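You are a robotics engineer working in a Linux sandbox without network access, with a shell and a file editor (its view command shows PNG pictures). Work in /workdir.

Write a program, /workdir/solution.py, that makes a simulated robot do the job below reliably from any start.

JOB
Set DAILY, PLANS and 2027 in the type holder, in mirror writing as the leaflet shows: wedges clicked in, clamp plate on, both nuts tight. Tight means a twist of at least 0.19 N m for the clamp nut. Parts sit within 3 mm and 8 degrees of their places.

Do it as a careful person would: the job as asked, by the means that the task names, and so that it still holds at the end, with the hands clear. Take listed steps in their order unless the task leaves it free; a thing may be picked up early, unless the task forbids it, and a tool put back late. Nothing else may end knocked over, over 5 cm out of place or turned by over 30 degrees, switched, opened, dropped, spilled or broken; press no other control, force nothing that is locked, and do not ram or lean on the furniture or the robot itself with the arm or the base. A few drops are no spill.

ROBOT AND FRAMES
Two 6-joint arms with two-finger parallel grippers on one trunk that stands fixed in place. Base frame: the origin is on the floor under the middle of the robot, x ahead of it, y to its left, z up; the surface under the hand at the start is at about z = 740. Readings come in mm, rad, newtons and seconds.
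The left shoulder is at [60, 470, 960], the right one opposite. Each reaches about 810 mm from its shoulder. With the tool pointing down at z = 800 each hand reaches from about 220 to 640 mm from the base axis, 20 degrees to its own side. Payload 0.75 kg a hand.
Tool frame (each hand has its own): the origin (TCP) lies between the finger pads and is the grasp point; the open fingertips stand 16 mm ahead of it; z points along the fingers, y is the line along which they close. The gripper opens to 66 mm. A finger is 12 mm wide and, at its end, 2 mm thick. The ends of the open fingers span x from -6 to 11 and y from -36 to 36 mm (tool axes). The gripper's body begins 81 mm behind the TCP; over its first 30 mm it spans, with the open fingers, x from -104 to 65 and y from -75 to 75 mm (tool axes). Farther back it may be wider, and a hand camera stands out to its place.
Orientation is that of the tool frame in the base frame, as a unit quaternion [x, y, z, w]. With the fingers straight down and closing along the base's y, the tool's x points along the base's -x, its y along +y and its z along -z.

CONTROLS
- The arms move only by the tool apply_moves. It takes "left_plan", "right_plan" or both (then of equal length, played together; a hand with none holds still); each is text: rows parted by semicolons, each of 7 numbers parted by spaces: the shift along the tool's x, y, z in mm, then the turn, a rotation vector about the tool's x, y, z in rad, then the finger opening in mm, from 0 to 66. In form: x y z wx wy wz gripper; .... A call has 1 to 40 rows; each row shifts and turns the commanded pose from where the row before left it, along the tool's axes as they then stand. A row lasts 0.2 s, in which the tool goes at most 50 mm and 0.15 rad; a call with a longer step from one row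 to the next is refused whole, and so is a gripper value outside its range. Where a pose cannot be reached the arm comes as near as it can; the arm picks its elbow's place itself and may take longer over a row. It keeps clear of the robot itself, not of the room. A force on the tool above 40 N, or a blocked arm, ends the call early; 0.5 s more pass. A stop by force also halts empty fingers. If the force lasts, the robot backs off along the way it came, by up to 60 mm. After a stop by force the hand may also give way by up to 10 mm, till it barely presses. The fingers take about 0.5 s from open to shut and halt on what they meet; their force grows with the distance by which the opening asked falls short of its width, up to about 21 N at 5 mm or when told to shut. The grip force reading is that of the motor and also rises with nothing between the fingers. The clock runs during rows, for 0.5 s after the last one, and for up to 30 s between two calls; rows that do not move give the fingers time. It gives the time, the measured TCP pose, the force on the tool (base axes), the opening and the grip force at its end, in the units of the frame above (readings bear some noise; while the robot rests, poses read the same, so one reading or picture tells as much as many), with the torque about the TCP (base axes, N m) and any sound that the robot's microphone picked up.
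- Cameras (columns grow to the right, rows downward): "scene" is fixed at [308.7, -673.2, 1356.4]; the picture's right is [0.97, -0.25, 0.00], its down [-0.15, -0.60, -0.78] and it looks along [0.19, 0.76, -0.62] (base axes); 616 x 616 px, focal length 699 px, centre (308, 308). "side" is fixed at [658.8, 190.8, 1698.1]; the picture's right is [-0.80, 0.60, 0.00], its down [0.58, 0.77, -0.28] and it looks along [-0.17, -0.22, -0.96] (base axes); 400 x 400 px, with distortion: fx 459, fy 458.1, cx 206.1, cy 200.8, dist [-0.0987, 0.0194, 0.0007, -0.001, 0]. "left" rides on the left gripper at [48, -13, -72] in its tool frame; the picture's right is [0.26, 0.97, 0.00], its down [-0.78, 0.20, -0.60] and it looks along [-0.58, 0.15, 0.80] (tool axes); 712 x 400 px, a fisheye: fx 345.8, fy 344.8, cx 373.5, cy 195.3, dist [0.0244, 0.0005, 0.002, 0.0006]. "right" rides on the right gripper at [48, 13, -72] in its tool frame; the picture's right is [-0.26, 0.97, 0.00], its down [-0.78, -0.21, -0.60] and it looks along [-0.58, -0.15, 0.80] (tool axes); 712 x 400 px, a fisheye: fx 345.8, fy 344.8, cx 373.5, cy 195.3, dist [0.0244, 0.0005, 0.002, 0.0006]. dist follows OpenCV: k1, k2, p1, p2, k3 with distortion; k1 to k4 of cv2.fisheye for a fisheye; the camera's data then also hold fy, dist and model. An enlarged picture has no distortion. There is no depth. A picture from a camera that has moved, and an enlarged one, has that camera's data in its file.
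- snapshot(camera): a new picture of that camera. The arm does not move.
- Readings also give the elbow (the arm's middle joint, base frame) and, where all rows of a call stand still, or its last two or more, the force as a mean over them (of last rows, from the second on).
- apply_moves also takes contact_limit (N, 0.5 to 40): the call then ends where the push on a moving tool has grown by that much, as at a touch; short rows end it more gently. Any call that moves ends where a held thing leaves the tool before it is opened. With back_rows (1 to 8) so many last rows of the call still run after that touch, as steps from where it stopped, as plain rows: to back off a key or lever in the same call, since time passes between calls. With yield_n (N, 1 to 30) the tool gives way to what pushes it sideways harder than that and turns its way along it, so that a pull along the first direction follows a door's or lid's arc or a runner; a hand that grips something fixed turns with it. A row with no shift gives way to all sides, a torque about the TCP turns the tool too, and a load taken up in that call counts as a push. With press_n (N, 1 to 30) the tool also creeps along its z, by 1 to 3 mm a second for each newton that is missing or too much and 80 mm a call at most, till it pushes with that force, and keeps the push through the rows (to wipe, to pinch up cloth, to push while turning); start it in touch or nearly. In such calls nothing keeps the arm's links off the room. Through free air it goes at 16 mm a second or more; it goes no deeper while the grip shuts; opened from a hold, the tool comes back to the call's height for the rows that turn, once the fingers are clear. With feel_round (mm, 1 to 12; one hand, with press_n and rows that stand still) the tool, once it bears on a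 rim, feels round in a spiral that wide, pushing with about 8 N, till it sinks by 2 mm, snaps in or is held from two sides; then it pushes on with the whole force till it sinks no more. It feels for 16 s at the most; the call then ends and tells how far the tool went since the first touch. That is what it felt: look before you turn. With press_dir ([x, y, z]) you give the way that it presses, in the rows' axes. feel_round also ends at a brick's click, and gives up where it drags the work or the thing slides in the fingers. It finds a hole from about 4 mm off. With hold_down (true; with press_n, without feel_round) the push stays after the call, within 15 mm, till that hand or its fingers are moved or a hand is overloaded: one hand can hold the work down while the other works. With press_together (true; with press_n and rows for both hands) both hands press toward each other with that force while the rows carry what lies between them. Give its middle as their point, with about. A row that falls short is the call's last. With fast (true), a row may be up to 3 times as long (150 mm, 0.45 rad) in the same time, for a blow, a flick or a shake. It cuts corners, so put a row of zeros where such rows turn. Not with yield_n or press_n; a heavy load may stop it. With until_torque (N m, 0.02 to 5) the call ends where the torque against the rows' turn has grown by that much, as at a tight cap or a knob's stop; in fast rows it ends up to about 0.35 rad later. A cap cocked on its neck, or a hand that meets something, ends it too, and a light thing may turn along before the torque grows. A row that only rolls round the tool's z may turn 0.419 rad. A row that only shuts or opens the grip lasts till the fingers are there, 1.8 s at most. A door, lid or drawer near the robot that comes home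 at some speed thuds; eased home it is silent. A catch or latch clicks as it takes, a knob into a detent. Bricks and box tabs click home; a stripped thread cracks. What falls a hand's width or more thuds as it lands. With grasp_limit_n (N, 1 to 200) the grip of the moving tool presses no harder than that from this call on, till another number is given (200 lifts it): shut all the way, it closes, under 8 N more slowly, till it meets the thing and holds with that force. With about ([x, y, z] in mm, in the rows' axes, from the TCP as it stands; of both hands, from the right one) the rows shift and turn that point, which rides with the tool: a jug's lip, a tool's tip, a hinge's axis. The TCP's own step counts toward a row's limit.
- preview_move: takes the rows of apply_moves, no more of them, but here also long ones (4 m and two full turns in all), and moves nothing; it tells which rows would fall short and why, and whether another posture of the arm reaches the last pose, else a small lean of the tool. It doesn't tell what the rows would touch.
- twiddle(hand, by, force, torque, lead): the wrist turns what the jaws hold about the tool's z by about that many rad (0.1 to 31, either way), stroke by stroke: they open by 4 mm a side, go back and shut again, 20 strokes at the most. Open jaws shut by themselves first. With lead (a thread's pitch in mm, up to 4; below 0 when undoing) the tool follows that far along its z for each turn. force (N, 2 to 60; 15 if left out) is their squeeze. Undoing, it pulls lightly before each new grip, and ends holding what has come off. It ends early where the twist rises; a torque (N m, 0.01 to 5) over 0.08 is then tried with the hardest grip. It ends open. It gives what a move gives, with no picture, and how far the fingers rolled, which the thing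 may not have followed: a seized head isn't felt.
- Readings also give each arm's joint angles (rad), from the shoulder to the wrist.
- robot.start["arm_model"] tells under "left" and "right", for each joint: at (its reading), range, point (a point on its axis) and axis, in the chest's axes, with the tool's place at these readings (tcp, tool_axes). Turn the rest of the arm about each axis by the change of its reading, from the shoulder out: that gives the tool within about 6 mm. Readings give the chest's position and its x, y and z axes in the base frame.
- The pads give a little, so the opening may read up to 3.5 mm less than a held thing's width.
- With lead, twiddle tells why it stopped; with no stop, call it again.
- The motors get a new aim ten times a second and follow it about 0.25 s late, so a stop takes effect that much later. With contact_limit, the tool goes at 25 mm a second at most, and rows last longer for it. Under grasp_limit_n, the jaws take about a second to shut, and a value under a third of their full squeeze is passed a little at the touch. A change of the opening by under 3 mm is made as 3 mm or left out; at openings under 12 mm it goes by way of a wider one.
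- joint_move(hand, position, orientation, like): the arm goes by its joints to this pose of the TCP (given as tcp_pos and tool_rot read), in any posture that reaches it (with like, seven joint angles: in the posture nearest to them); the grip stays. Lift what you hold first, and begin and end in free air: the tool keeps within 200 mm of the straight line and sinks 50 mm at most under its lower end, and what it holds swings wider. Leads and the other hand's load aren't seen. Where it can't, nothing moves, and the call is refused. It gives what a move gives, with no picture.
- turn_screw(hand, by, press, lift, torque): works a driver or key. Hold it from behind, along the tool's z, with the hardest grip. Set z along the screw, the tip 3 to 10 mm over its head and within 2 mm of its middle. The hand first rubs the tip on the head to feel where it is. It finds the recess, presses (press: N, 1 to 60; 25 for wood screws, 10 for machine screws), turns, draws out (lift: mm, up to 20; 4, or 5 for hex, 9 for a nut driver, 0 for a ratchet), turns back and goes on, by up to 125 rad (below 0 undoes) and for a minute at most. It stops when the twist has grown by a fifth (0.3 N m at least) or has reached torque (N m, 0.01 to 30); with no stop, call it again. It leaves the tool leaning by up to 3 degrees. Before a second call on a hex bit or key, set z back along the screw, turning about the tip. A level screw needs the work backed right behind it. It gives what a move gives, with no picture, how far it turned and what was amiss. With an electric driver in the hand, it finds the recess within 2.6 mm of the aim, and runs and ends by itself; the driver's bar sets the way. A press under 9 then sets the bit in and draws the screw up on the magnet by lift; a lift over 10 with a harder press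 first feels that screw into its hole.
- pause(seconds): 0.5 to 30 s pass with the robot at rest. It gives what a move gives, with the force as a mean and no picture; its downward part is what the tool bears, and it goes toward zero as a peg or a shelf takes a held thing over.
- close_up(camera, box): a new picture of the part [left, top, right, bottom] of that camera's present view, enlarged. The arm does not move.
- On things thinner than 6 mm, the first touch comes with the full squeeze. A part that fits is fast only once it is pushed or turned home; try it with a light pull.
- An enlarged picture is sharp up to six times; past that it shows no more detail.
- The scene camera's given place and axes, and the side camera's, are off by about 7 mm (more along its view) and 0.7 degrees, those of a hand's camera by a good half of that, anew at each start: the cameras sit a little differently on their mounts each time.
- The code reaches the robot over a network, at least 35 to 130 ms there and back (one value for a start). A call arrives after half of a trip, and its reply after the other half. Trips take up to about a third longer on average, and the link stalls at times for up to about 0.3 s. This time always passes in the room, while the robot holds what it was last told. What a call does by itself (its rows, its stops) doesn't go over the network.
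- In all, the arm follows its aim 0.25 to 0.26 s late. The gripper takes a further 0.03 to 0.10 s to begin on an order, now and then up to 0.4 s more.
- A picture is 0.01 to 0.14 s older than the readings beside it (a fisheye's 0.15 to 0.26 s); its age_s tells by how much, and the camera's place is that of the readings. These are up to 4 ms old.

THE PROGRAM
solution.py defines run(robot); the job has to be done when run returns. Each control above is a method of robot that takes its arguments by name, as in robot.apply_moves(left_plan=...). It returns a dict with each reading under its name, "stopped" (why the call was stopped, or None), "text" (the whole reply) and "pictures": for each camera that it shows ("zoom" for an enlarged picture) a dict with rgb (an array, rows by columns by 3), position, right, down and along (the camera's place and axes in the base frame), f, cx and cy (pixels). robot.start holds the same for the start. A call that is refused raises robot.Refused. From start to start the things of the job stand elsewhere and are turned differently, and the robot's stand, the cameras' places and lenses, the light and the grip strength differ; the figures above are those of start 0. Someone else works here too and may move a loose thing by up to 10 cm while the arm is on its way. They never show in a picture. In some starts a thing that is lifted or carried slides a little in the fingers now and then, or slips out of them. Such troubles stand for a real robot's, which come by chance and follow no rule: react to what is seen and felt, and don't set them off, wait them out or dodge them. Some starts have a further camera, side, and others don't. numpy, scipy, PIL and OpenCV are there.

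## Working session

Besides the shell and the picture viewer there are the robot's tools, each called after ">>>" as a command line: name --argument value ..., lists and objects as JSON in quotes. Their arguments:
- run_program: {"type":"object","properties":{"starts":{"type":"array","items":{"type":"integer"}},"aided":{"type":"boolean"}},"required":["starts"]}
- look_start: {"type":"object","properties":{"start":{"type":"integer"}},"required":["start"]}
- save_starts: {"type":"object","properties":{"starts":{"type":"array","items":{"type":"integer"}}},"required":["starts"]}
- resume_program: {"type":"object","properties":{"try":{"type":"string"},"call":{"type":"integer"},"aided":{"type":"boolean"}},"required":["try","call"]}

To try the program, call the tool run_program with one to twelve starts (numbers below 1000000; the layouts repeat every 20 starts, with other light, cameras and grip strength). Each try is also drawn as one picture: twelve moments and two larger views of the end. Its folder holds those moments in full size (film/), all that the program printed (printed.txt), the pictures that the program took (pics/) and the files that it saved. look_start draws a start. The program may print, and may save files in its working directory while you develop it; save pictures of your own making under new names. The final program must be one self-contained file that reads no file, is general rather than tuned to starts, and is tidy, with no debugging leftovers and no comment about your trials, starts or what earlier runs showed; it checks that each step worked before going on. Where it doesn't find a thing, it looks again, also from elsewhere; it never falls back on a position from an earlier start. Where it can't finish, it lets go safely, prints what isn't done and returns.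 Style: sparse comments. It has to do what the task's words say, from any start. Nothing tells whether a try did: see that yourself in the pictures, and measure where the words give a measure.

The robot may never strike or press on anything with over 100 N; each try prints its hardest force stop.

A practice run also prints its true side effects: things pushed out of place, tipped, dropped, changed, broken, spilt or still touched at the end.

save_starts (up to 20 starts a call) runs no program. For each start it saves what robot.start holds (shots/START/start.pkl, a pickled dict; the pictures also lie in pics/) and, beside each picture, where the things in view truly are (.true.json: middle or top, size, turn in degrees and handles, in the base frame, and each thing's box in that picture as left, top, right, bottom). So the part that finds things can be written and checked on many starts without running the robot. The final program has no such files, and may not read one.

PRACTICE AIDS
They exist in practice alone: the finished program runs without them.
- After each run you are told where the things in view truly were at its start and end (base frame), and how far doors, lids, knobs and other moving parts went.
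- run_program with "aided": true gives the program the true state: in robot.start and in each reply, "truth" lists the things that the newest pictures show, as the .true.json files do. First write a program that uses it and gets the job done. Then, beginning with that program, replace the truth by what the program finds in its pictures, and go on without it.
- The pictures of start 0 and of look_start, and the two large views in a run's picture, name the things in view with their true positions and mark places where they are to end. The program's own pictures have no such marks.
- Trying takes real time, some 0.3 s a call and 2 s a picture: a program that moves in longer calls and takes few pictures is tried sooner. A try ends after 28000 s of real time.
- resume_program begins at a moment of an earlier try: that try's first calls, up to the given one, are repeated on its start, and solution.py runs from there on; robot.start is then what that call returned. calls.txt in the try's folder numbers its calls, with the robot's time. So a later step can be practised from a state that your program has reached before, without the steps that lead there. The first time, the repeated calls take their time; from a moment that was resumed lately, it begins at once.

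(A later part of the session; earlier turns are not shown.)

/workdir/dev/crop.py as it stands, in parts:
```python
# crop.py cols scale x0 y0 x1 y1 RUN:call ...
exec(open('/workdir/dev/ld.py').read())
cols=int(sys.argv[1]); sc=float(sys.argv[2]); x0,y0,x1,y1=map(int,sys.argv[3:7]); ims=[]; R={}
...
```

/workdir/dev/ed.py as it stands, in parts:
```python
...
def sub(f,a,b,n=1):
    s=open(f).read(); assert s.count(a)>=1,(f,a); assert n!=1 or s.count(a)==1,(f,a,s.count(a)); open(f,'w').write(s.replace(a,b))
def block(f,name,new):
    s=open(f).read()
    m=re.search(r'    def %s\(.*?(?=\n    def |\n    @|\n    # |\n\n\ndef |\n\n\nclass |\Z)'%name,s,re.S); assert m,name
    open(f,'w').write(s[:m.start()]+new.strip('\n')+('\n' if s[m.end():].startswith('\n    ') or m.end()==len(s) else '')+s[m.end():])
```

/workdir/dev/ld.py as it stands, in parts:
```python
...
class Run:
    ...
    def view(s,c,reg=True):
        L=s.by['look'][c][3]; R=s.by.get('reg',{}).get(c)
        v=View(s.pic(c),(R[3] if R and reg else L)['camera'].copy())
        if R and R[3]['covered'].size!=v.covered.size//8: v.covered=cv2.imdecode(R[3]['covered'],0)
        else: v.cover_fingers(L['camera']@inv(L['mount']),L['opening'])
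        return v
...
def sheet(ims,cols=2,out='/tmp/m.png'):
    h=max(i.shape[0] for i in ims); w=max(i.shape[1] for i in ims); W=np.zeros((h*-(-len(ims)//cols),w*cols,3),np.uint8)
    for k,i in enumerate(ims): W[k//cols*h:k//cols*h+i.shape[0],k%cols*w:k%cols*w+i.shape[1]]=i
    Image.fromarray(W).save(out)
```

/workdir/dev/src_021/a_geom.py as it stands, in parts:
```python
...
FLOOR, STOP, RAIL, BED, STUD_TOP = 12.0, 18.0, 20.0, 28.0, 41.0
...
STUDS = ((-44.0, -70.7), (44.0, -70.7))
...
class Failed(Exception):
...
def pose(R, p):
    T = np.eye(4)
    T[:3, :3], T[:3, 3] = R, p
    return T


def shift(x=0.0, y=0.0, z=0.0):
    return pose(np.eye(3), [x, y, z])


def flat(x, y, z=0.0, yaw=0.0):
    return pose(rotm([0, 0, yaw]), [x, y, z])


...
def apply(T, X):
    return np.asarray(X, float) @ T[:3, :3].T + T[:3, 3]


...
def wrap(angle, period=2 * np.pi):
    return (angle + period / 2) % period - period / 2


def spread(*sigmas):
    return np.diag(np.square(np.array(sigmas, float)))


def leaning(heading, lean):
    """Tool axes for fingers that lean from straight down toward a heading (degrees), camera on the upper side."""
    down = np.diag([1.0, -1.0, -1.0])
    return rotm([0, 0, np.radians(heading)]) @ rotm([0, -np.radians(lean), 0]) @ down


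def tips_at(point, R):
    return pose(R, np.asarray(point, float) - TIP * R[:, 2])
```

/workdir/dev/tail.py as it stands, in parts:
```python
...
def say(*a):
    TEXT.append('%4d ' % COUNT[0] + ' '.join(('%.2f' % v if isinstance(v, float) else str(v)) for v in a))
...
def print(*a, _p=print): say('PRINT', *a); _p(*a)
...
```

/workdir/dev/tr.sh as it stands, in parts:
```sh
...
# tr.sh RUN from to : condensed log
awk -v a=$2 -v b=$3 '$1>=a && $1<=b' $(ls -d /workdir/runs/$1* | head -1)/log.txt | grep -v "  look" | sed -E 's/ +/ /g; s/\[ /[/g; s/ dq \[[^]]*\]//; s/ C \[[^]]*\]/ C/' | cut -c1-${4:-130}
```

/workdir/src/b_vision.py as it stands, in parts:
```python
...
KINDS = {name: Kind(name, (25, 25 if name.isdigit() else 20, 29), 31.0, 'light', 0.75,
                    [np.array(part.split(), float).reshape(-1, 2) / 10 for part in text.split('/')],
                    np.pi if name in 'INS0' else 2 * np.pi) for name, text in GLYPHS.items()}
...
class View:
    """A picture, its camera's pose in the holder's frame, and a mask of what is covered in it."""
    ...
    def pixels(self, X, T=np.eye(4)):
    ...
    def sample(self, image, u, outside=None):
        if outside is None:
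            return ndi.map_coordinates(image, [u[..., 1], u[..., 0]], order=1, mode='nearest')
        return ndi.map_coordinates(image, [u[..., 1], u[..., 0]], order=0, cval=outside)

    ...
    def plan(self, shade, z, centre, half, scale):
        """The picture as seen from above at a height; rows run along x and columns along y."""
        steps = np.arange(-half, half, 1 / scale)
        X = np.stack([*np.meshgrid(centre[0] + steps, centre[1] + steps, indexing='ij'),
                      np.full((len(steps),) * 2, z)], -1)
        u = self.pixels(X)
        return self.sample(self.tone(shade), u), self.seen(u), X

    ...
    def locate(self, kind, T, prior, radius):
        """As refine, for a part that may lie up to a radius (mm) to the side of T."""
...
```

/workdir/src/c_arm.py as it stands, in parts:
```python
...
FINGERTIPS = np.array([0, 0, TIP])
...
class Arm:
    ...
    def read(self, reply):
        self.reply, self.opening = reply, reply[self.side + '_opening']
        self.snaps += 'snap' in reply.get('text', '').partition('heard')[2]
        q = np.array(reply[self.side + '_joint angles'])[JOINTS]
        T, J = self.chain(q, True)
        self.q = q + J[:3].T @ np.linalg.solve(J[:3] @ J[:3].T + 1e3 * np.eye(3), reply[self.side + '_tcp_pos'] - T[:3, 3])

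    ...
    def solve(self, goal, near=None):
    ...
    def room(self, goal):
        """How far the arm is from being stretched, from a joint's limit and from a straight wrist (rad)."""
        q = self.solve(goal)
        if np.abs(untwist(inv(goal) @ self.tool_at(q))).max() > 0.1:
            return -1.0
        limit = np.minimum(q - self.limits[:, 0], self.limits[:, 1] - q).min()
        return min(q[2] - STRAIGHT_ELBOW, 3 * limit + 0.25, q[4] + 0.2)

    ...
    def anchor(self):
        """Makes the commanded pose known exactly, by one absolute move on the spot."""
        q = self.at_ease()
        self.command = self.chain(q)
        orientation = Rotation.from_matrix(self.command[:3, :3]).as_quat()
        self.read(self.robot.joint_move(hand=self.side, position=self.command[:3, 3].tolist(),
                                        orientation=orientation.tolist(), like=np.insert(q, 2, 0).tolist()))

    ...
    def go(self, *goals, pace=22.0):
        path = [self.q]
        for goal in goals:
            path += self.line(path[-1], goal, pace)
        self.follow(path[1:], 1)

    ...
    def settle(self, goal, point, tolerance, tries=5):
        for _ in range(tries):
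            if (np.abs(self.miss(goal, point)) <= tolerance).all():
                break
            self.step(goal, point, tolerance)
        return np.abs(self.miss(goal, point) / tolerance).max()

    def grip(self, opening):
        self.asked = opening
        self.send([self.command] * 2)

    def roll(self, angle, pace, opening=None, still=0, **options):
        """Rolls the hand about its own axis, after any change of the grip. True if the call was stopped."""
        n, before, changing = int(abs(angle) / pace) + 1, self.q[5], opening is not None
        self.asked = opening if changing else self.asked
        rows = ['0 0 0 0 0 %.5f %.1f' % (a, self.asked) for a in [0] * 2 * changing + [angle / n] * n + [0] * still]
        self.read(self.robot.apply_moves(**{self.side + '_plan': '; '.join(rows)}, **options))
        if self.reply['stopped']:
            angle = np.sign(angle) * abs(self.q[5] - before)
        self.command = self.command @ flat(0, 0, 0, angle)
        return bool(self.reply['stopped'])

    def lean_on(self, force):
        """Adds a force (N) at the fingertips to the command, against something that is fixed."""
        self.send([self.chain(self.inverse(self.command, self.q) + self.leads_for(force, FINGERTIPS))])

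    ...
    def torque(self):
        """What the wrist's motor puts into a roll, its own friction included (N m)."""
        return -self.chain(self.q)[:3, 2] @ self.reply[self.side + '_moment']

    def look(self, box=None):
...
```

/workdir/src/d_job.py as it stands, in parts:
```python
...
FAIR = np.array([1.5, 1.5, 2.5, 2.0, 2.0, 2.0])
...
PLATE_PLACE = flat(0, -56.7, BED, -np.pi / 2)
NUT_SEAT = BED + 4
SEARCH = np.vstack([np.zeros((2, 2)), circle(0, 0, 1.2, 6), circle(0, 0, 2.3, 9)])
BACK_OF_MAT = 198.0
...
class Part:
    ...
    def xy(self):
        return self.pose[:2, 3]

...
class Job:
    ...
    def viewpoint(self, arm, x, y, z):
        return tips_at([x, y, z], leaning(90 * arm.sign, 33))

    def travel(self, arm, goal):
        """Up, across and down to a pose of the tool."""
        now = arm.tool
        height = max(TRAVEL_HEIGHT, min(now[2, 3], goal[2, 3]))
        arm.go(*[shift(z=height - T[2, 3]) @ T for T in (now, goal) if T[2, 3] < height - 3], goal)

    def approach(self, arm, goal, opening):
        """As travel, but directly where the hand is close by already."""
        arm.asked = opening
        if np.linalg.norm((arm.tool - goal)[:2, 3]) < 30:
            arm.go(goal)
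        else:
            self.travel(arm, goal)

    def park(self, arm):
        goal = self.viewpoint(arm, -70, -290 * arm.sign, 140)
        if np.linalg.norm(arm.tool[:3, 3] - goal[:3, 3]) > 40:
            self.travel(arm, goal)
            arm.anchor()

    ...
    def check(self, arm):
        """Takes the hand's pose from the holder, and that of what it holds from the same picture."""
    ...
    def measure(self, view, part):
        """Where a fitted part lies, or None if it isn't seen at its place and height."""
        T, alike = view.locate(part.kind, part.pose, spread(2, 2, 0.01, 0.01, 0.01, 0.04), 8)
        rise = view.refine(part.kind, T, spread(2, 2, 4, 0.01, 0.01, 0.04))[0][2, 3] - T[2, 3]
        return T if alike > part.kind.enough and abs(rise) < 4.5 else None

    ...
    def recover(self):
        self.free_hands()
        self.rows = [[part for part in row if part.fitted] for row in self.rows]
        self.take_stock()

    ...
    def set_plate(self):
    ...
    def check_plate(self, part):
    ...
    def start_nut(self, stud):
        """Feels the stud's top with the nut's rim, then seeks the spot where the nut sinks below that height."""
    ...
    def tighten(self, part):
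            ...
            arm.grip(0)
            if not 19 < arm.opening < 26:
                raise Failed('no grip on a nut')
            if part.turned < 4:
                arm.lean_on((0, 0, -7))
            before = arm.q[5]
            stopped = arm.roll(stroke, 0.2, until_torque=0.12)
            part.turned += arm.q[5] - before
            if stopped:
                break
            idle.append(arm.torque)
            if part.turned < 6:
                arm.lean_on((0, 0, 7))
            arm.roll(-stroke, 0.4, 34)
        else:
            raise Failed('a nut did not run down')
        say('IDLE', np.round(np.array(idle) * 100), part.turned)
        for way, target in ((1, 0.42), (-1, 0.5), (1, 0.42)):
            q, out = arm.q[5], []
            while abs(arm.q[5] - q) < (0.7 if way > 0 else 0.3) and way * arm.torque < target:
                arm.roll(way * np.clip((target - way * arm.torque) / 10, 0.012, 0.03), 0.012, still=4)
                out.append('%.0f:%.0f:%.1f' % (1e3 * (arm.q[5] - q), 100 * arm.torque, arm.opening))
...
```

View /tmp/m.png

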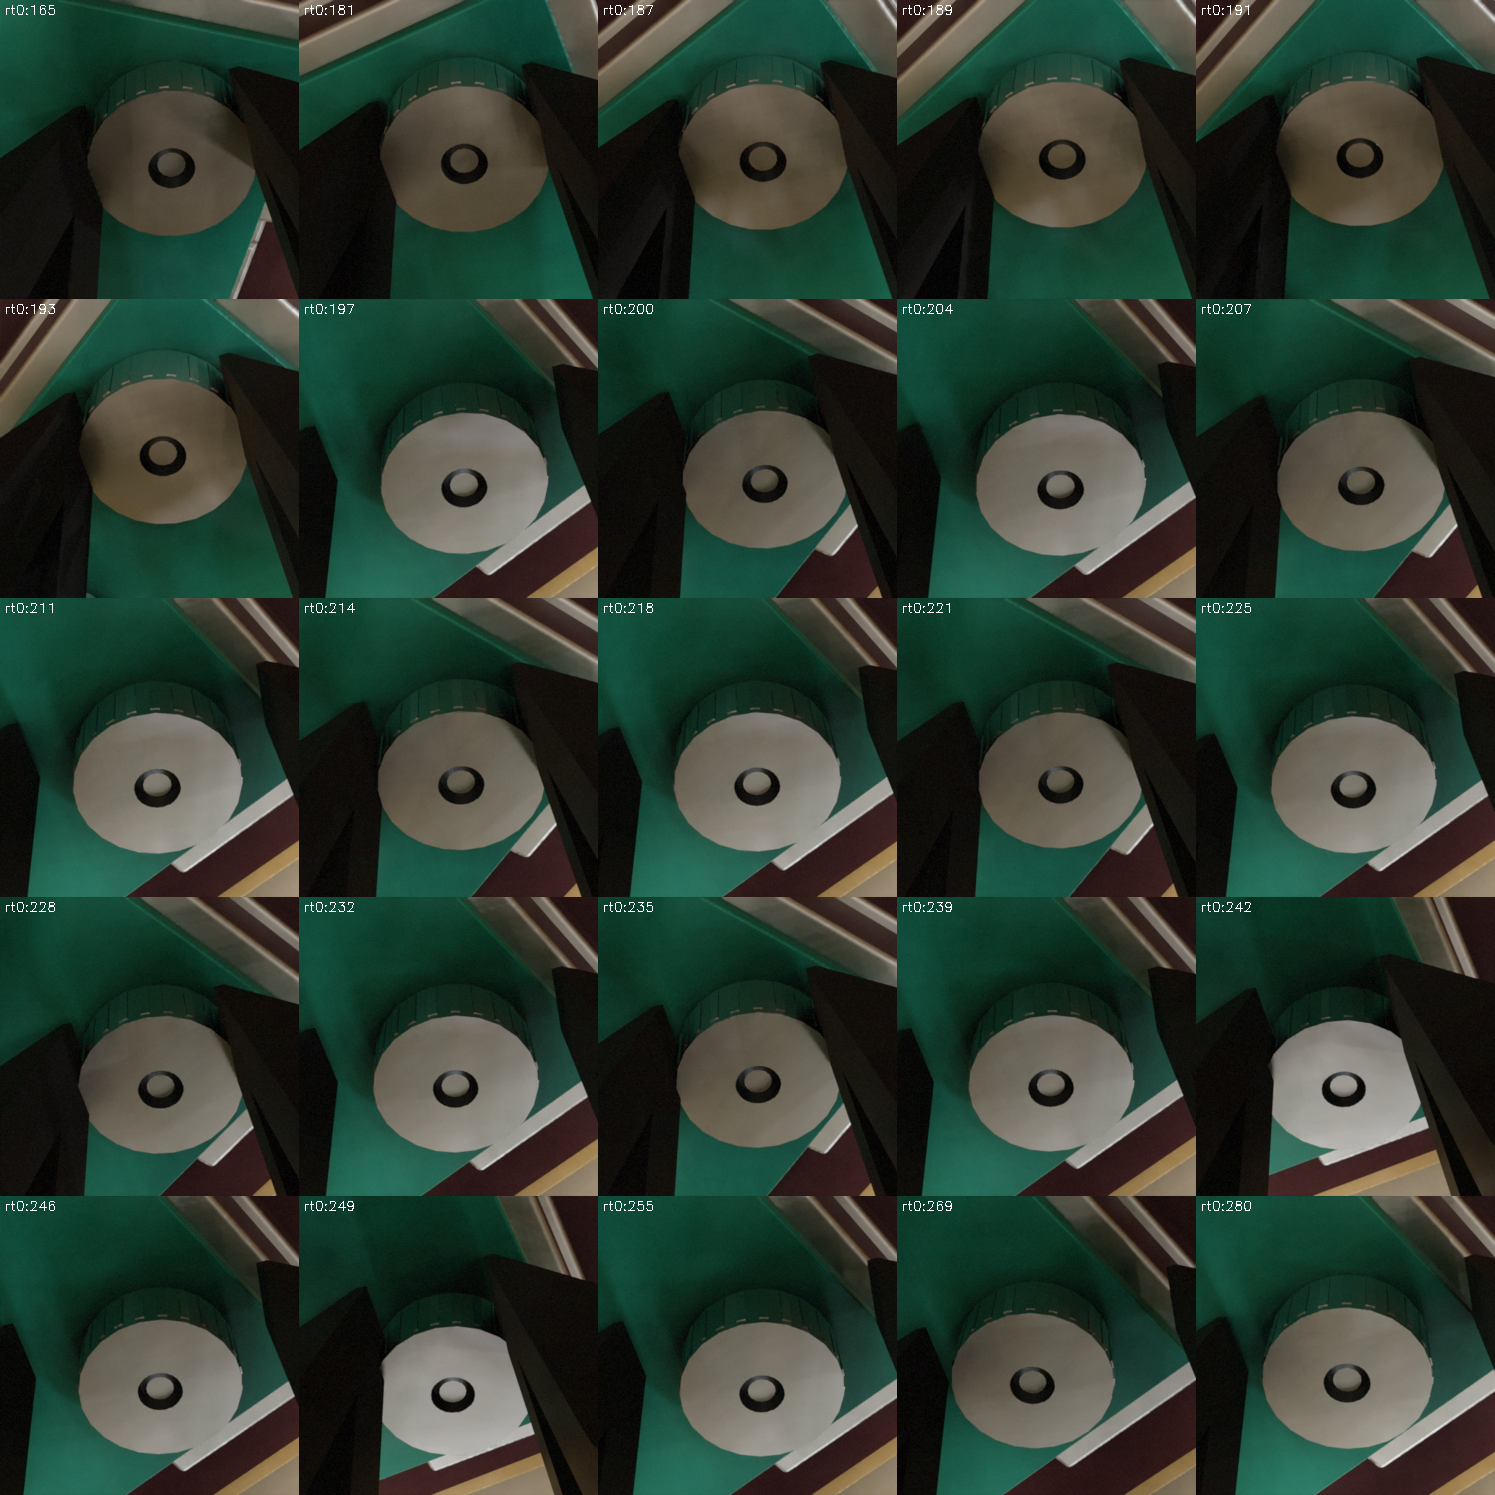

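```bash
cd /workdir && cat > /tmp/k1.py <<'E'
exec(open('/workdir/dev/ld.py').read())
import re
for name in ('024_start0','024_start11'):
    r=Run(name); print(name)
    lines=[l for l in open(r.dir+'/log.txt') if ' PIC ' in l]
    strips=[]
    for l in lines:
        c=int(l.split()[0]); v=r.view(c)
        v.covered[:]=0
        k=KINDS['nut']
        T,al=v.locate(k,flat(*STUDS[0],32),spread(3,3,4,0.001,0.001,0.001),8)
        # move camera so that nut sits at nominal place
        v.camera=shift(*(np.r_[STUDS[0],32]-T[:3,3]))@v.camera
        # yaw from dominant edge direction in plan view at plate height
        im,seen,X=v.plan('green',32,STUDS[0],30,10)
        g=cv2.GaussianBlur(im,(0,0),1.5); gx=ndi.sobel(g,0); gy=ndi.sobel(g,1)
        rr=np.linalg.norm(X[...,:2]-STUDS[0],axis=-1)
        u=v.pixels(X); ok=(u.min(-1)>3)&(u.max(-1)<708)
        lum,_,_=v.plan('light',32,STUDS[0],30,10)
        ok&=(rr>13)&(ndi.minimum_filter(lum,9)>22)
        gx=ndi.gaussian_filter(gx,2.5); gy=ndi.gaussian_filter(gy,2.5)
        ang=wrap(np.arctan2(gy,gx),np.pi/2); w=(gx*gx+gy*gy)*ok
        a=0
        for s in (0.08,0.04,0.03,0.03): a=(ang*w*np.exp(-.5*((ang-a)/s)**2)).sum()/(w*np.exp(-.5*((ang-a)/s)**2)).sum()
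        cam=v.camera[:3,3]-np.r_[STUDS[0],0]; a0=np.arctan2(cam[1],cam[0])
        th=a0+np.linspace(-0.65,0.65,260); zs=np.linspace(42.5,39,36)
        P=np.stack([STUDS[0][0]+12.1*np.cos(th)[None]+0*zs[:,None],STUDS[0][1]+12.1*np.sin(th)[None]+0*zs[:,None],zs[:,None]+0*th[None]],-1)
        S=v.sample(v.picture['rgb'][...,0].astype(np.float32),v.pixels(P))
        strips.append(np.repeat(np.clip(S/S[:3].mean()*200,0,255).astype(np.uint8)[...,None],3,2))
        best=None
        for i in range(12,30):
            s=S[i]-ndi.gaussian_filter1d(S[i],30); z=(s*np.hanning(260)*np.exp(-24j*th)).sum()
            if best is None or abs(z)>abs(best[0]): best=(z,i)
        ph=-np.angle(best[0])/24
        print(l.strip()[:52].ljust(53),'z%.1f %.2f yaw %4.0f phase %4.0f  rel %4.0f row %d'%(T[2,3],al,1e3*a,1e3*ph,-1e3*wrap(ph-a,2*np.pi/24),best[1]))
    sheet(strips,5,'/tmp/m%s.png'%name[-1])
E
python3 /tmp/k1.py
```

```text
024_start0
165 PIC 1.6 q -1.185 M 0.06 open 21.6 [-46.0 -72.1    z33.0 0.81 yaw   -9 phase   27  rel  -37 row 16
167 PIC step q -1.114 M 0.12 open 21.6 [-46.1 -72.1   z33.0 0.79 yaw   -4 phase  -38  rel   34 row 17
169 PIC step q -1.030 M 0.10 open 21.6 [-46.1 -72.0   z33.1 0.80 yaw   -1 phase -121  rel  120 row 17
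171 PIC step q -0.949 M 0.08 open 21.6 [-46.2 -72.0   z33.1 0.78 yaw   -8 phase   62  rel  -70 row 17
173 PIC step q -0.864 M 0.09 open 21.3 [-46.2 -72.0   z33.1 0.81 yaw   -9 phase  -22  rel   13 row 17
175 PIC step q -0.782 M 0.12 open 21.3 [-46.3 -72.0   z33.2 0.82 yaw  -14 phase -106  rel   92 row 17
177 PIC step q -0.705 M 0.10 open 21.3 [-46.4 -72.0   z33.2 0.83 yaw  -12 phase   77  rel  -89 row 17
179 PIC step q -0.621 M 0.08 open 21.3 [-46.4 -72.0   z33.3 0.84 yaw  -12 phase   -5  rel   -7 row 16
181 PIC step q -0.550 M 0.13 open 21.3 [-46.5 -72.0   z33.3 0.83 yaw  -14 phase  -74  rel   60 row 17
183 PIC step q -0.468 M 0.11 open 21.3 [-46.6 -71.9   z33.3 0.83 yaw   -7 phase  108  rel -115 row 16
185 PIC step q -0.391 M 0.13 open 21.3 [-46.6 -71.9   z33.4 0.83 yaw   -7 phase   34  rel  -41 row 16
187 PIC step q -0.307 M 0.18 open 21.3 [-46.8 -71.8   z33.3 0.82 yaw   -4 phase  -45  rel   42 row 16
189 PIC step q -0.236 M 0.21 open 21.3 [-47.3 -71.9   z33.4 0.80 yaw   -7 phase -106  rel   99 row 16
191 PIC step q -0.150 M 0.21 open 21.3 [-47.5 -72.1   z33.3 0.77 yaw   -8 phase  101  rel -110 row 16
193 PIC step q -0.073 M 0.30 open 21.6 [-47.7 -72.2   z33.4 0.75 yaw  -10 phase   53  rel  -63 row 16
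197 PIC open q -1.765 M -0.06 open 35.6 [-43.3 -70.4  z32.8 0.66 yaw  -15 phase   57  rel  -71 row 16
200 PIC brisk 0.02 q -1.482 M 0.19 open 20.8 [-42.5   z32.7 0.79 yaw  -18 phase   42  rel  -61 row 16
204 PIC open q -1.775 M -0.08 open 35.9 [-44.4 -70.4  z32.6 0.62 yaw  -15 phase   46  rel  -61 row 15
207 PIC brisk 0.05 q -1.492 M 0.23 open 21.6 [-43.4   z32.6 0.78 yaw  -22 phase   43  rel  -65 row 16
211 PIC open q -1.780 M -0.09 open 35.6 [-43.9 -70.0  z32.7 0.61 yaw  -17 phase   43  rel  -60 row 15
214 PIC brisk 0.10 q -1.504 M 0.26 open 21.8 [-43.4   z32.7 0.77 yaw  -22 phase   32  rel  -55 row 16
218 PIC open q -1.784 M -0.08 open 35.6 [-44.1 -70.5  z32.8 0.62 yaw  -11 phase   38  rel  -49 row 16
221 PIC brisk 0.30 q -1.501 M -0.04 open 21.3 [-42.8  z32.8 0.78 yaw  -25 phase   30  rel  -55 row 16
225 PIC open q -1.794 M -0.06 open 35.9 [-44.2 -70.0  z32.6 0.61 yaw  -17 phase   38  rel  -56 row 16
228 PIC fwd 0.19 q -1.620 M -0.06 open 21.6 [-44.9 -  z32.9 0.70 yaw   -9 phase   18  rel  -27 row 16
232 PIC open q -1.791 M -0.08 open 35.6 [-43.5 -69.9  z32.6 0.61 yaw  -11 phase   23  rel  -34 row 16
235 PIC fwd 0.24 q -1.511 M 0.24 open 21.6 [-43.1 -7  z32.6 0.78 yaw  -13 phase    2  rel  -15 row 16
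239 PIC open q -1.794 M -0.03 open 35.6 [-43.4 -69.6  z32.2 0.63 yaw   -9 phase  -45  rel   36 row 28
242 PIC reverse q -2.093 M -0.12 open 18.5 [-39.4 -7  z32.3 0.76 yaw   -8 phase    3  rel  -11 row 16
246 PIC open q -1.792 M 0.08 open 36.4 [-42.9 -70.5   z32.8 0.58 yaw  -18 phase   -4  rel  -14 row 16
249 PIC reverse q -2.075 M -0.17 open 17.4 [-39.6 -7  z32.7 0.76 yaw  -18 phase   -4  rel  -14 row 16
255 PIC open q -1.796 M -0.11 open 36.4 [-44.4 -71.6  z32.7 0.58 yaw  -25 phase   -6  rel  -18 row 16
269 PIC open q -1.791 M -0.07 open 35.9 [-44.3 -71.8  z33.0 0.56 yaw   -6 phase   10  rel  -16 row 16
272 PIC brisk q -1.518 M 0.26 open 21.8 [-43.0 -70.5  z33.0 0.80 yaw  -19 phase    9  rel  -29 row 16
280 PIC open q -1.784 M -0.05 open 35.6 [-44.7 -71.0  z32.8 0.58 yaw    5 phase   12  rel   -7 row 16
024_start11
159 PIC 1.6 q -1.173 M 0.15 open 21.3 [-45.3 -72.8    z32.0 0.65 yaw  -49 phase  -17  rel  -32 row 16
161 PIC step q -1.094 M 0.18 open 21.3 [-45.4 -72.8   z31.9 0.69 yaw  -18 phase  -98  rel   79 row 17
163 PIC step q -1.009 M 0.14 open 21.3 [-45.7 -72.8   z32.0 0.70 yaw  -24 phase   83  rel -107 row 17
165 PIC step q -0.930 M 0.14 open 21.3 [-45.8 -72.8   z32.0 0.71 yaw  -21 phase    7  rel  -28 row 17
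167 PIC step q -0.850 M 0.08 open 21.3 [-45.9 -72.7   z32.0 0.71 yaw  -24 phase  -69  rel   46 row 16
169 PIC step q -0.768 M 0.11 open 21.3 [-46.1 -72.6   z32.1 0.75 yaw  -21 phase  111  rel  130 row 16
171 PIC step q -0.693 M 0.14 open 21.3 [-46.2 -72.5   z32.0 0.80 yaw  -21 phase   36  rel  -57 row 16
173 PIC step q -0.613 M 0.19 open 21.3 [-46.3 -72.4   z32.0 0.81 yaw  -19 phase  -43  rel   24 row 16
175 PIC step q -0.529 M 0.16 open 21.2 [-46.4 -72.3   z32.0 0.81 yaw  -12 phase -126  rel  114 row 16
177 PIC step q -0.447 M 0.22 open 21.2 [-46.5 -72.2   z32.0 0.79 yaw  -17 phase   63  rel  -80 row 16
179 PIC step q -0.368 M 0.18 open 21.2 [-46.5 -72.1   z31.9 0.80 yaw  -21 phase   -9  rel  -12 row 16
181 PIC step q -0.290 M 0.22 open 21.2 [-46.6 -72.0   z31.8 0.78 yaw  -13 phase  -77  rel   64 row 16
183 PIC step q -0.211 M 0.30 open 21.2 [-46.6 -71.8   z31.8 0.76 yaw  -15 phase  123  rel  124 row 16
187 PIC open q -1.745 M -0.09 open 36.2 [-43.2 -71.4  z31.8 0.64 yaw    9 phase -125  rel -128 row 16
190 PIC brisk 0.02 q -1.473 M 0.38 open 21.3 [-42.5   z31.9 0.86 yaw  -16 phase  -25  rel    9 row 16
194 PIC open q -1.747 M -0.11 open 36.3 [-43.0 -69.9  z31.8 0.66 yaw  -10 phase  -26  rel   16 row 16
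197 PIC brisk 0.05 q -1.478 M 0.36 open 21.3 [-42.0   z31.8 0.86 yaw  -28 phase  -41  rel   13 row 16
201 PIC open q -1.759 M -0.08 open 36.3 [-44.8 -71.6  z31.9 0.60 yaw   -1 phase  -25  rel   24 row 16
204 PIC brisk 0.10 q -1.491 M 0.48 open 21.4 [-44.2   z31.9 0.83 yaw  -25 phase -102  rel   77 row 16
208 PIC open q -1.759 M -0.09 open 36.4 [-43.7 -69.8  z32.6 0.63 yaw   -3 phase  -89  rel   86 row 16
211 PIC brisk 0.30 q -1.491 M 0.48 open 21.4 [-43.9   z32.1 0.84 yaw  -65 phase  110  rel   87 row 16
216 PIC open q -1.768 M -0.06 open 36.4 [-43.3 -71.6  z31.7 0.62 yaw   -3 phase  -96  rel   94 row 16
219 PIC fwd 0.19 q -1.538 M -0.13 open 21.2 [-43.2 -  z31.8 0.83 yaw   -3 phase -108  rel  105 row 16
224 PIC open q -1.778 M 0.00 open 36.2 [-43.9 -69.8   z31.5 0.63 yaw   -5 phase -107  rel  102 row 16
227 PIC fwd 0.24 q -1.504 M -0.20 open 21.2 [-43.3 -  z31.8 0.81 yaw   -2 phase -117  rel  114 row 16
231 PIC open q -1.777 M -0.06 open 36.2 [-44.9 -71.1  z32.1 0.61 yaw    4 phase -112  rel  117 row 16
234 PIC reverse q -2.080 M 0.04 open 0.0 [-35.8 -75.  z32.5 0.05 yaw  -44 phase   34  rel  -78 row 14
240 PIC open q -1.756 M 0.01 open 36.0 [-43.9 -71.3   z32.1 0.61 yaw  -14 phase -129  rel  114 row 16
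243 PIC reverse q -2.042 M -0.09 open 0.0 [-37.3 -76  z31.3 0.08 yaw  -35 phase -108  rel   73 row 15
248 PIC open q -1.754 M 0.06 open 36.0 [-43.6 -70.2   z31.7 0.63 yaw  -31 phase  125  rel  106 row 16
```

```bash
cd /workdir && cat dev/ed.py dev/build.py dev/e6.py
cp /tmp/k1.py dev/k1.py; cp -r src dev/src_024
```

```text
import re
G,V,A,J='src/a_geom.py','src/b_vision.py','src/c_arm.py','src/d_job.py'
def sub(f,a,b,n=1):
    s=open(f).read(); assert s.count(a)>=1,(f,a); assert n!=1 or s.count(a)==1,(f,a,s.count(a)); open(f,'w').write(s.replace(a,b))
def block(f,name,new):
    s=open(f).read()
    m=re.search(r'    def %s\(.*?(?=\n    def |\n    @|\n    # |\n\n\ndef |\n\n\nclass |\Z)'%name,s,re.S); assert m,name
    open(f,'w').write(s[:m.start()]+new.strip('\n')+('\n' if s[m.end():].startswith('\n    ') or m.end()==len(s) else '')+s[m.end():])
"""build.py [--final] [--exp file] [--resume RUN CALL]"""
import sys,glob,pickle,zlib,base64
a=sys.argv
s='\n\n'.join(open(f).read() for f in sorted(glob.glob('/workdir/src/*.py')))
if '--final' not in a:
    r=None
    if '--resume' in a:
        i=a.index('--resume'); c=int(a[i+2]); C=pickle.load(open(f'/workdir/runs/{a[i+1]}/log.pkl','rb'))['check']
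        r=(c,base64.b64encode(zlib.compress(C[c])).decode())
    s+='\nRESUME=%r\nQUIET=%r\n'%(r,open('/workdir/dev/quiet.txt').read().split())
    if '--exp' in a: s+=open(a[a.index('--exp')+1]).read()
    elif r: s+='def experiment(job): job.work(False)\n'
    s+=open('/workdir/dev/tail.py').read()
open('/workdir/solution.py','w').write(s); compile(s,'solution.py','exec')
def experiment(job):
    job.recover()
    plate = job.set_plate(); job.check_plate(plate)
    for stud in STUDS[::-1]:
        job.tighten(job.start_nut(stud))
    job.park(job.right)
```

```bash
cd /workdir && cat > /tmp/p.py <<'E'
exec(open('dev/ed.py').read())
block(J,'tighten','''
    def above_nut(self, part, roll):
        """The hand's pose for turning a nut. At a roll of pi the grip lies across the arm's reach."""
        arm = self.right
        x, y = (apply(flat(*arm.state[6:10]), part.pose[:3, 3]) - arm.points[0])[:2]
        for lean in range(15):
            T = tips_at([*part.xy, NUT_SEAT + 4], leaning(np.degrees(np.arctan2(y, x) - arm.state[9]), lean))
            if arm.room(T @ flat(0, 0, 0, np.pi)) > 0.5:
                break
        return T @ flat(0, 0, 0, roll)

    def turn_nut(self, part, start, angle, pace, torque):
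        """One stroke of the wrist with a fresh grip. True if the twist rose by the given torque."""
        arm, play = self.right, max(0, 2 - part.turned / 12)
        goal = shift(z=1.5 * play) @ self.above_nut(part, start)
        arm.roll(arm.solve(goal, arm.q)[5] - arm.q[5], 0.4, 34)
        arm.settle(goal, FINGERTIPS, np.array([1.8, 1.8, 2 + 0.4 * play, 2, 2, 8]), 10)
        arm.grip(0)
        if not 19 < arm.opening < 26:
            arm.grip(36)
            part.fitted = self.on_stud(part)
            raise Failed('no grip on a nut')
        catching, before = part.turned < 4, arm.q[5]
        if catching:
            arm.lean_on((0, 0, -7))
        stopped = arm.roll(angle, pace, until_torque=torque)
        part.turned += arm.q[5] - before
        part.pose = flat(*part.xy, max(NUT_SEAT, STUD_TOP - 2 - part.turned * PITCH / (2 * np.pi)))
        if catching:
            arm.lean_on((0, 0, 7))
        return 'torque' in stopped

    def on_stud(self, part):
        arm = self.right
        for y in (-75, -95, -60):
            self.travel(arm, self.viewpoint(arm, -0.8 * part.xy[0], y, 85))
            if self.measure(self.check(arm), part) is not None:
                return True
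        return False

    def tighten(self, part):
        """Runs a nut down in quick strokes. The last twist is slow, and made where the arm cannot give way along the pads."""
        arm, torques = self.right, [0.28, 0.28, 0.25, 0.22, 0.22, 0.22]
        goal = self.above_nut(part, 0.37)
        self.park(self.left)
        self.approach(arm, shift(z=35) @ goal, 36)
        arm.go(shift(z=24) @ goal)
        self.check(arm)
        arm.settle(shift(z=18) @ goal, FINGERTIPS, FAIR * [1.3, 1.3, 1.6, 1, 1, 2], 4)
        for _ in range(30):
            if self.turn_nut(part, 0.37, 2.4, 0.2, 0.12) and part.turned > 34:
                if self.turn_nut(part, np.pi - 0.4, 0.79, 0.02, torques.pop(0)):
                    break
            if not torques:
                raise Failed('a nut could not be twisted tight')
        else:
            raise Failed('a nut did not run down')
        arm.grip(36)
        arm.anchor()
        arm.go(shift(z=40) @ arm.tool, pace=10)
        part.secured = self.on_stud(part)
        if not part.secured:
            raise Failed('a nut is not seen seated')
''')
sub(J,"NUT_SEAT = BED + 4\n","NUT_SEAT, PITCH = BED + 4, 1.25\n")
sub(A,"return bool(self.reply['stopped'])","return self.reply['stopped'] or ''")
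sub(A,"True if the call was stopped.","Returns why the call was stopped, if it was.")
E
python3 /tmp/p.py
cat > dev/e8.py <<'E'
def experiment(job):
    job.recover()
    plate = job.set_plate(); job.check_plate(plate)
    arm = job.right
    PIC = arm.look().picture
    def pic(part, tag):
        v = View(PIC, arm.tool @ arm.mount); u = v.pixels([[*part.xy, 42]])[0]
        u = np.clip(u, 76, [630, 320])
        arm.look([int(u[0] - 75), int(u[1] - 75), int(u[0] + 75), int(u[1] + 75)])
        say('PIC', tag, '%d t %.2f q %.3f M %.2f open %.1f' % (part.xy[0], part.turned, arm.q[5], arm.torque, arm.opening), apply(arm.tool, FINGERTIPS), (arm.reply['stopped'] or '')[:60])
    for stud in STUDS[::-1]:
        part = job.start_nut(stud)
        goal = job.above_nut(part, 0.37)
        job.approach(arm, shift(z=35) @ goal, 36); arm.go(shift(z=24) @ goal); job.check(arm)
        arm.settle(shift(z=18) @ goal, FINGERTIPS, FAIR * [1.3, 1.3, 1.6, 1, 1, 2], 4)
        for _ in range(30):
            s = job.turn_nut(part, 0.37, 2.4, 0.2, 0.12)
            if s or part.turned > 35: pic(part, 'run')
            if s and part.turned > 34: break
        for t in (0.2, 0.24, 0.28, 0.32, 0.36):
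            try: job.turn_nut(part, np.pi - 0.4, 0.79, 0.02, t)
            except Failed as e: say('FAIL', e); break
            pic(part, 'T%.2f' % t)
        arm.grip(36); arm.anchor(); pic(part, 'open'); arm.go(shift(z=40) @ arm.tool, pace=10)
        say('SEATED', job.on_stud(part))
    job.park(job.right)
E
python3 dev/build.py --exp dev/e8.py; grep -h -m1 "grip r 0" runs/022_*/log.txt; ls -d runs/022*; grep -h "torque gr" runs/024_start0/log.txt | head -2
```

```text
  34   grip r 0 24.40 20.80
  38   grip r 0 24.30 32.80
  34   grip r 0 24.30 33.10
  44   grip r 0 24.30 28.20
  34   grip r 0 24.40 32.70
  89   grip r 0 24.40 25.00
  43   grip r 0 24.10 33.30
  34   grip r 0 24.50 24.10
runs/022_start0
runs/022_start10
runs/022_start11
runs/022_start14
runs/022_start17
runs/022_start18
runs/022_start19
runs/022_start3
runs/022_start6
runs/022_start8
 227   >> apply_moves stopped in row 21 (right hand): the torque grew by the amount asked; the commanded pose is now the measured one stopped in row 21 (right hand): the torque grew by the amount asked; the commanded pose is now the measured one
 228 PIC fwd 0.19 q -1.620 M -0.06 open 21.6 [-44.9 -70.3  37.5] stopped in row 21 (right hand): the torque gr
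```

```bash
cd /workdir && cat > /tmp/p.py <<'E'
exec(open('dev/ed.py').read())
sub(J,"""        if catching:
            arm.lean_on((0, 0, 7))
        return 'torque' in stopped""","""        if stopped:
            arm.grip(34)
            arm.anchor()
        elif catching:
            arm.lean_on((0, 0, 7))
        return 'torque' in stopped""")
sub(J,"""        arm.grip(36)
        arm.anchor()
        arm.go(shift(z=40) @ arm.tool, pace=10)
        part.secured""","""        arm.go(shift(z=40) @ arm.tool, pace=10)
        part.secured""")
sub('dev/e8.py',"try: job.turn_nut(","try: s = job.turn_nut(")
sub('dev/e8.py',"pic(part, 'T%.2f' % t)","pic(part, 'T%.2f %d' % (t, s))")
sub('dev/e8.py',"pic(part, 'run')","pic(part, 'run %d' % s)")
E
python3 /tmp/p.py; python3 dev/build.py --exp dev/e8.py; for r in 0 10 11 14 19 3 6 8; do echo $r $(grep -h -m1 "grip r 0" runs/022_start$r/log.txt); done
```

```text
0 34 grip r 0 24.40 20.80
10 38 grip r 0 24.30 32.80
11 34 grip r 0 24.30 33.10
14 44 grip r 0 24.30 28.20
19 34 grip r 0 24.40 32.70
3 89 grip r 0 24.40 25.00
6 43 grip r 0 24.10 33.30
8 34 grip r 0 24.50 24.10
```

>>> run_program --starts '[0,8,11,3]'

```text
start 0: the program ran to its end; ended at 765 s after 368 calls; force stops 0; side effects: none; picture: runs/025_start0/film.png
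truly, at the start (base frame, mm): type holder middle [485.0, 0.0, 769.0], turned -90.0 degrees; letter y block middle [440.0, -208.0, 764.0], turned -90.0 degrees; letter l block middle [440.0, 266.0, 764.0], turned -90.0 degrees; letter i block middle [505.0, -324.0, 764.0], turned -90.0 degrees; letter a block middle [505.0, 150.0, 764.0], turned -90.0 degrees; letter d block middle [440.0, -324.0, 764.0], turned -90.0 degrees; letter s block middle [440.0, 150.0, 764.0], turned -90.0 degrees; letter n block middle [505.0, -208.0, 764.0], turned -90.0 degrees; letter a block middle [505.0, 266.0, 764.0], turned -90.0 degrees; letter l block middle [440.0, -150.0, 764.0], turned -90.0 degrees; letter p block middle [440.0, 324.0, 764.0], turned -90.0 degrees; figure seven block middle [505.0, -266.0, 764.0], turned -90.0 degrees; figure two block middle [505.0, 208.0, 764.0], turned -90.0 degrees; figure zero block middle [440.0, -266.0, 764.0], turned -90.0 degrees; figure two block middle [440.0, 208.0, 764.0], turned -90.0 degrees; clamp plate middle [606.0, 220.0, 757.0], turned 0.0 degrees
truly, at the end (base frame, mm): type holder middle [483.0, -3.0, 769.0], turned -91.0 degrees; letter y block middle [440.0, -208.0, 764.0], turned -90.0 degrees; letter l block middle [440.0, 266.0, 764.0], turned -90.0 degrees; letter i block middle [505.0, -324.0, 764.0], turned -90.0 degrees; letter a block middle [505.0, 150.0, 764.0], turned -90.0 degrees; letter d block middle [440.0, -324.0, 764.0], turned -90.0 degrees; letter s block middle [440.0, 150.0, 764.0], turned -90.0 degrees; letter n block middle [505.0, -208.0, 764.0], turned -90.0 degrees; letter a block middle [505.0, 266.0, 764.0], turned -90.0 degrees; letter l block middle [440.0, -150.0, 764.0],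 turned -90.0 degrees; letter p block middle [440.0, 324.0, 764.0], turned -90.0 degrees; figure seven block middle [505.0, -266.0, 764.0], turned -90.0 degrees; figure two block middle [505.0, 208.0, 764.0], turned -90.0 degrees; figure zero block middle [440.0, -266.0, 764.0], turned -90.0 degrees; figure two block middle [440.0, 208.0, 764.0], turned -90.0 degrees; clamp plate middle [482.0, -60.0, 785.0], turned -92.0 degrees
calls 368 real 1210 cpu 17

start 8: the program ran to its end; ended at 702 s after 339 calls; force stops 0; side effects: none; picture: runs/025_start8/film.png
truly, at the start (base frame, mm): type holder middle [485.0, 0.0, 769.0], turned -90.0 degrees; letter y block middle [440.0, -208.0, 764.0], turned -90.0 degrees; letter l block middle [440.0, 266.0, 764.0], turned -90.0 degrees; letter i block middle [505.0, -324.0, 764.0], turned -90.0 degrees; letter a block middle [505.0, 150.0, 764.0], turned -90.0 degrees; letter d block middle [440.0, -324.0, 764.0], turned -90.0 degrees; letter s block middle [440.0, 150.0, 764.0], turned -90.0 degrees; letter n block middle [505.0, -208.0, 764.0], turned -90.0 degrees; letter a block middle [505.0, 266.0, 764.0], turned -90.0 degrees; letter l block middle [440.0, -150.0, 764.0], turned -90.0 degrees; letter p block middle [440.0, 324.0, 764.0], turned -90.0 degrees; figure seven block middle [505.0, -266.0, 764.0], turned -90.0 degrees; figure two block middle [505.0, 208.0, 764.0], turned -90.0 degrees; figure zero block middle [440.0, -266.0, 764.0], turned -90.0 degrees; figure two block middle [440.0, 208.0, 764.0], turned -90.0 degrees; clamp plate middle [606.0, 220.0, 757.0], turned 0.0 degrees
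truly, at the end (base frame, mm): type holder middle [480.0, -6.0, 769.0], turned -92.0 degrees; letter y block middle [440.0, -208.0, 764.0], turned -90.0 degrees; letter l block middle [441.0, 266.0, 764.0], turned -90.0 degrees; letter i block middle [505.0, -324.0, 764.0], turned -90.0 degrees; letter a block middle [505.0, 150.0, 764.0], turned -90.0 degrees; letter d block middle [440.0, -324.0, 764.0], turned -90.0 degrees; letter s block middle [440.0, 150.0, 764.0], turned -90.0 degrees; letter n block middle [505.0, -208.0, 764.0], turned -90.0 degrees; letter a block middle [506.0, 266.0, 764.0], turned -90.0 degrees; letter l block middle [440.0, -150.0, 764.0], turned -90.0 degrees; letter p block middle [441.0, 324.0, 764.0], turned -90.0 degrees; figure seven block middle [505.0, -266.0, 764.0], turned -90.0 degrees; figure two block middle [505.0, 208.0, 764.0], turned -90.0 degrees; figure zero block middle [440.0, -266.0, 764.0], turned -90.0 degrees; figure two block middle [440.0, 208.0, 764.0], turned -90.0 degrees; clamp plate middle [479.0, -63.0, 785.0], turned -92.0 degrees
calls 339 real 1105 cpu 17

start 11: the program ran to its end; ended at 699 s after 346 calls; force stops 0; side effects: none; picture: runs/025_start11/film.png
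truly, at the start (base frame, mm): type holder middle [479.0, -5.0, 769.0], turned -90.0 degrees; letter y block middle [432.0, -213.0, 764.0], turned -90.0 degrees; letter l block middle [436.0, 261.0, 764.0], turned -90.0 degrees; letter i block middle [496.0, -329.0, 764.0], turned -90.0 degrees; letter a block middle [500.0, 145.0, 764.0], turned -90.0 degrees; letter d block middle [431.0, -329.0, 764.0], turned -90.0 degrees; letter s block middle [435.0, 145.0, 764.0], turned -90.0 degrees; letter n block middle [497.0, -213.0, 764.0], turned -90.0 degrees; letter a block middle [501.0, 261.0, 764.0], turned -90.0 degrees; letter l block middle [433.0, -155.0, 764.0], turned -90.0 degrees; letter p block middle [436.0, 319.0, 764.0], turned -90.0 degrees; figure seven block middle [497.0, -271.0, 764.0], turned -90.0 degrees; figure two block middle [500.0, 203.0, 764.0], turned -90.0 degrees; figure zero block middle [432.0, -271.0, 764.0], turned -90.0 degrees; figure two block middle [435.0, 203.0, 764.0], turned -90.0 degrees; clamp plate middle [601.0, 214.0, 757.0], turned 0.0 degrees
truly, at the end (base frame, mm): type holder middle [477.0, -8.0, 769.0], turned -92.0 degrees; letter y block middle [433.0, -212.0, 764.0], turned -90.0 degrees; letter l block middle [436.0, 262.0, 764.0], turned -90.0 degrees; letter i block middle [497.0, -329.0, 764.0], turned -90.0 degrees; letter a block middle [500.0, 145.0, 764.0], turned -90.0 degrees; letter d block middle [432.0, -328.0, 764.0], turned -90.0 degrees; letter s block middle [435.0, 146.0, 764.0], turned -90.0 degrees; letter n block middle [498.0, -213.0, 764.0], turned -90.0 degrees; letter a block middle [501.0, 261.0, 764.0], turned -90.0 degrees; letter l block middle [433.0, -154.0, 764.0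], turned -90.0 degrees; letter p block middle [436.0, 320.0, 764.0], turned -90.0 degrees; figure seven block middle [497.0, -271.0, 764.0], turned -90.0 degrees; figure two block middle [501.0, 203.0, 764.0], turned -90.0 degrees; figure zero block middle [432.0, -270.0, 764.0], turned -90.0 degrees; figure two block middle [436.0, 204.0, 764.0], turned -90.0 degrees; clamp plate middle [476.0, -65.0, 785.0], turned -92.0 degrees
calls 346 real 1098 cpu 16

start 3: the program ran to its end; ended at 686 s after 324 calls; force stops 0; side effects: none; picture: runs/025_start3/film.png
truly, at the start (base frame, mm): type holder middle [485.0, 0.0, 769.0], turned -90.0 degrees; letter y block middle [440.0, -208.0, 764.0], turned -90.0 degrees; letter l block middle [440.0, 266.0, 764.0], turned -90.0 degrees; letter i block middle [505.0, -324.0, 764.0], turned -90.0 degrees; letter a block middle [505.0, 150.0, 764.0], turned -90.0 degrees; letter d block middle [440.0, -324.0, 764.0], turned -90.0 degrees; letter s block middle [440.0, 150.0, 764.0], turned -90.0 degrees; letter n block middle [505.0, -208.0, 764.0], turned -90.0 degrees; letter a block middle [505.0, 266.0, 764.0], turned -90.0 degrees; letter l block middle [440.0, -150.0, 764.0], turned -90.0 degrees; letter p block middle [440.0, 324.0, 764.0], turned -90.0 degrees; figure seven block middle [505.0, -266.0, 764.0], turned -90.0 degrees; figure two block middle [505.0, 208.0, 764.0], turned -90.0 degrees; figure zero block middle [440.0, -266.0, 764.0], turned -90.0 degrees; figure two block middle [440.0, 208.0, 764.0], turned -90.0 degrees; clamp plate middle [606.0, 220.0, 757.0], turned 0.0 degrees
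truly, at the end (base frame, mm): type holder middle [483.0, -4.0, 769.0], turned -91.0 degrees; letter y block middle [440.0, -208.0, 764.0], turned -90.0 degrees; letter l block middle [440.0, 266.0, 764.0], turned -90.0 degrees; letter i block middle [505.0, -324.0, 764.0], turned -90.0 degrees; letter a block middle [505.0, 150.0, 764.0], turned -90.0 degrees; letter d block middle [440.0, -324.0, 764.0], turned -90.0 degrees; letter s block middle [440.0, 150.0, 764.0], turned -90.0 degrees; letter n block middle [505.0, -208.0, 764.0], turned -90.0 degrees; letter a block middle [505.0, 266.0, 764.0], turned -90.0 degrees; letter l block middle [440.0, -150.0, 764.0], turned -90.0 degrees; letter p block middle [440.0, 324.0, 764.0], turned -90.0 degrees; figure seven block middle [505.0, -266.0, 764.0], turned -90.0 degrees; figure two block middle [505.0, 208.0, 764.0], turned -90.0 degrees; figure zero block middle [440.0, -266.0, 764.0], turned -90.0 degrees; figure two block middle [440.0, 208.0, 764.0], turned -90.0 degrees; clamp plate middle [481.0, -61.0, 785.0], turned -91.0 degrees
calls 324 real 1101 cpu 16
```

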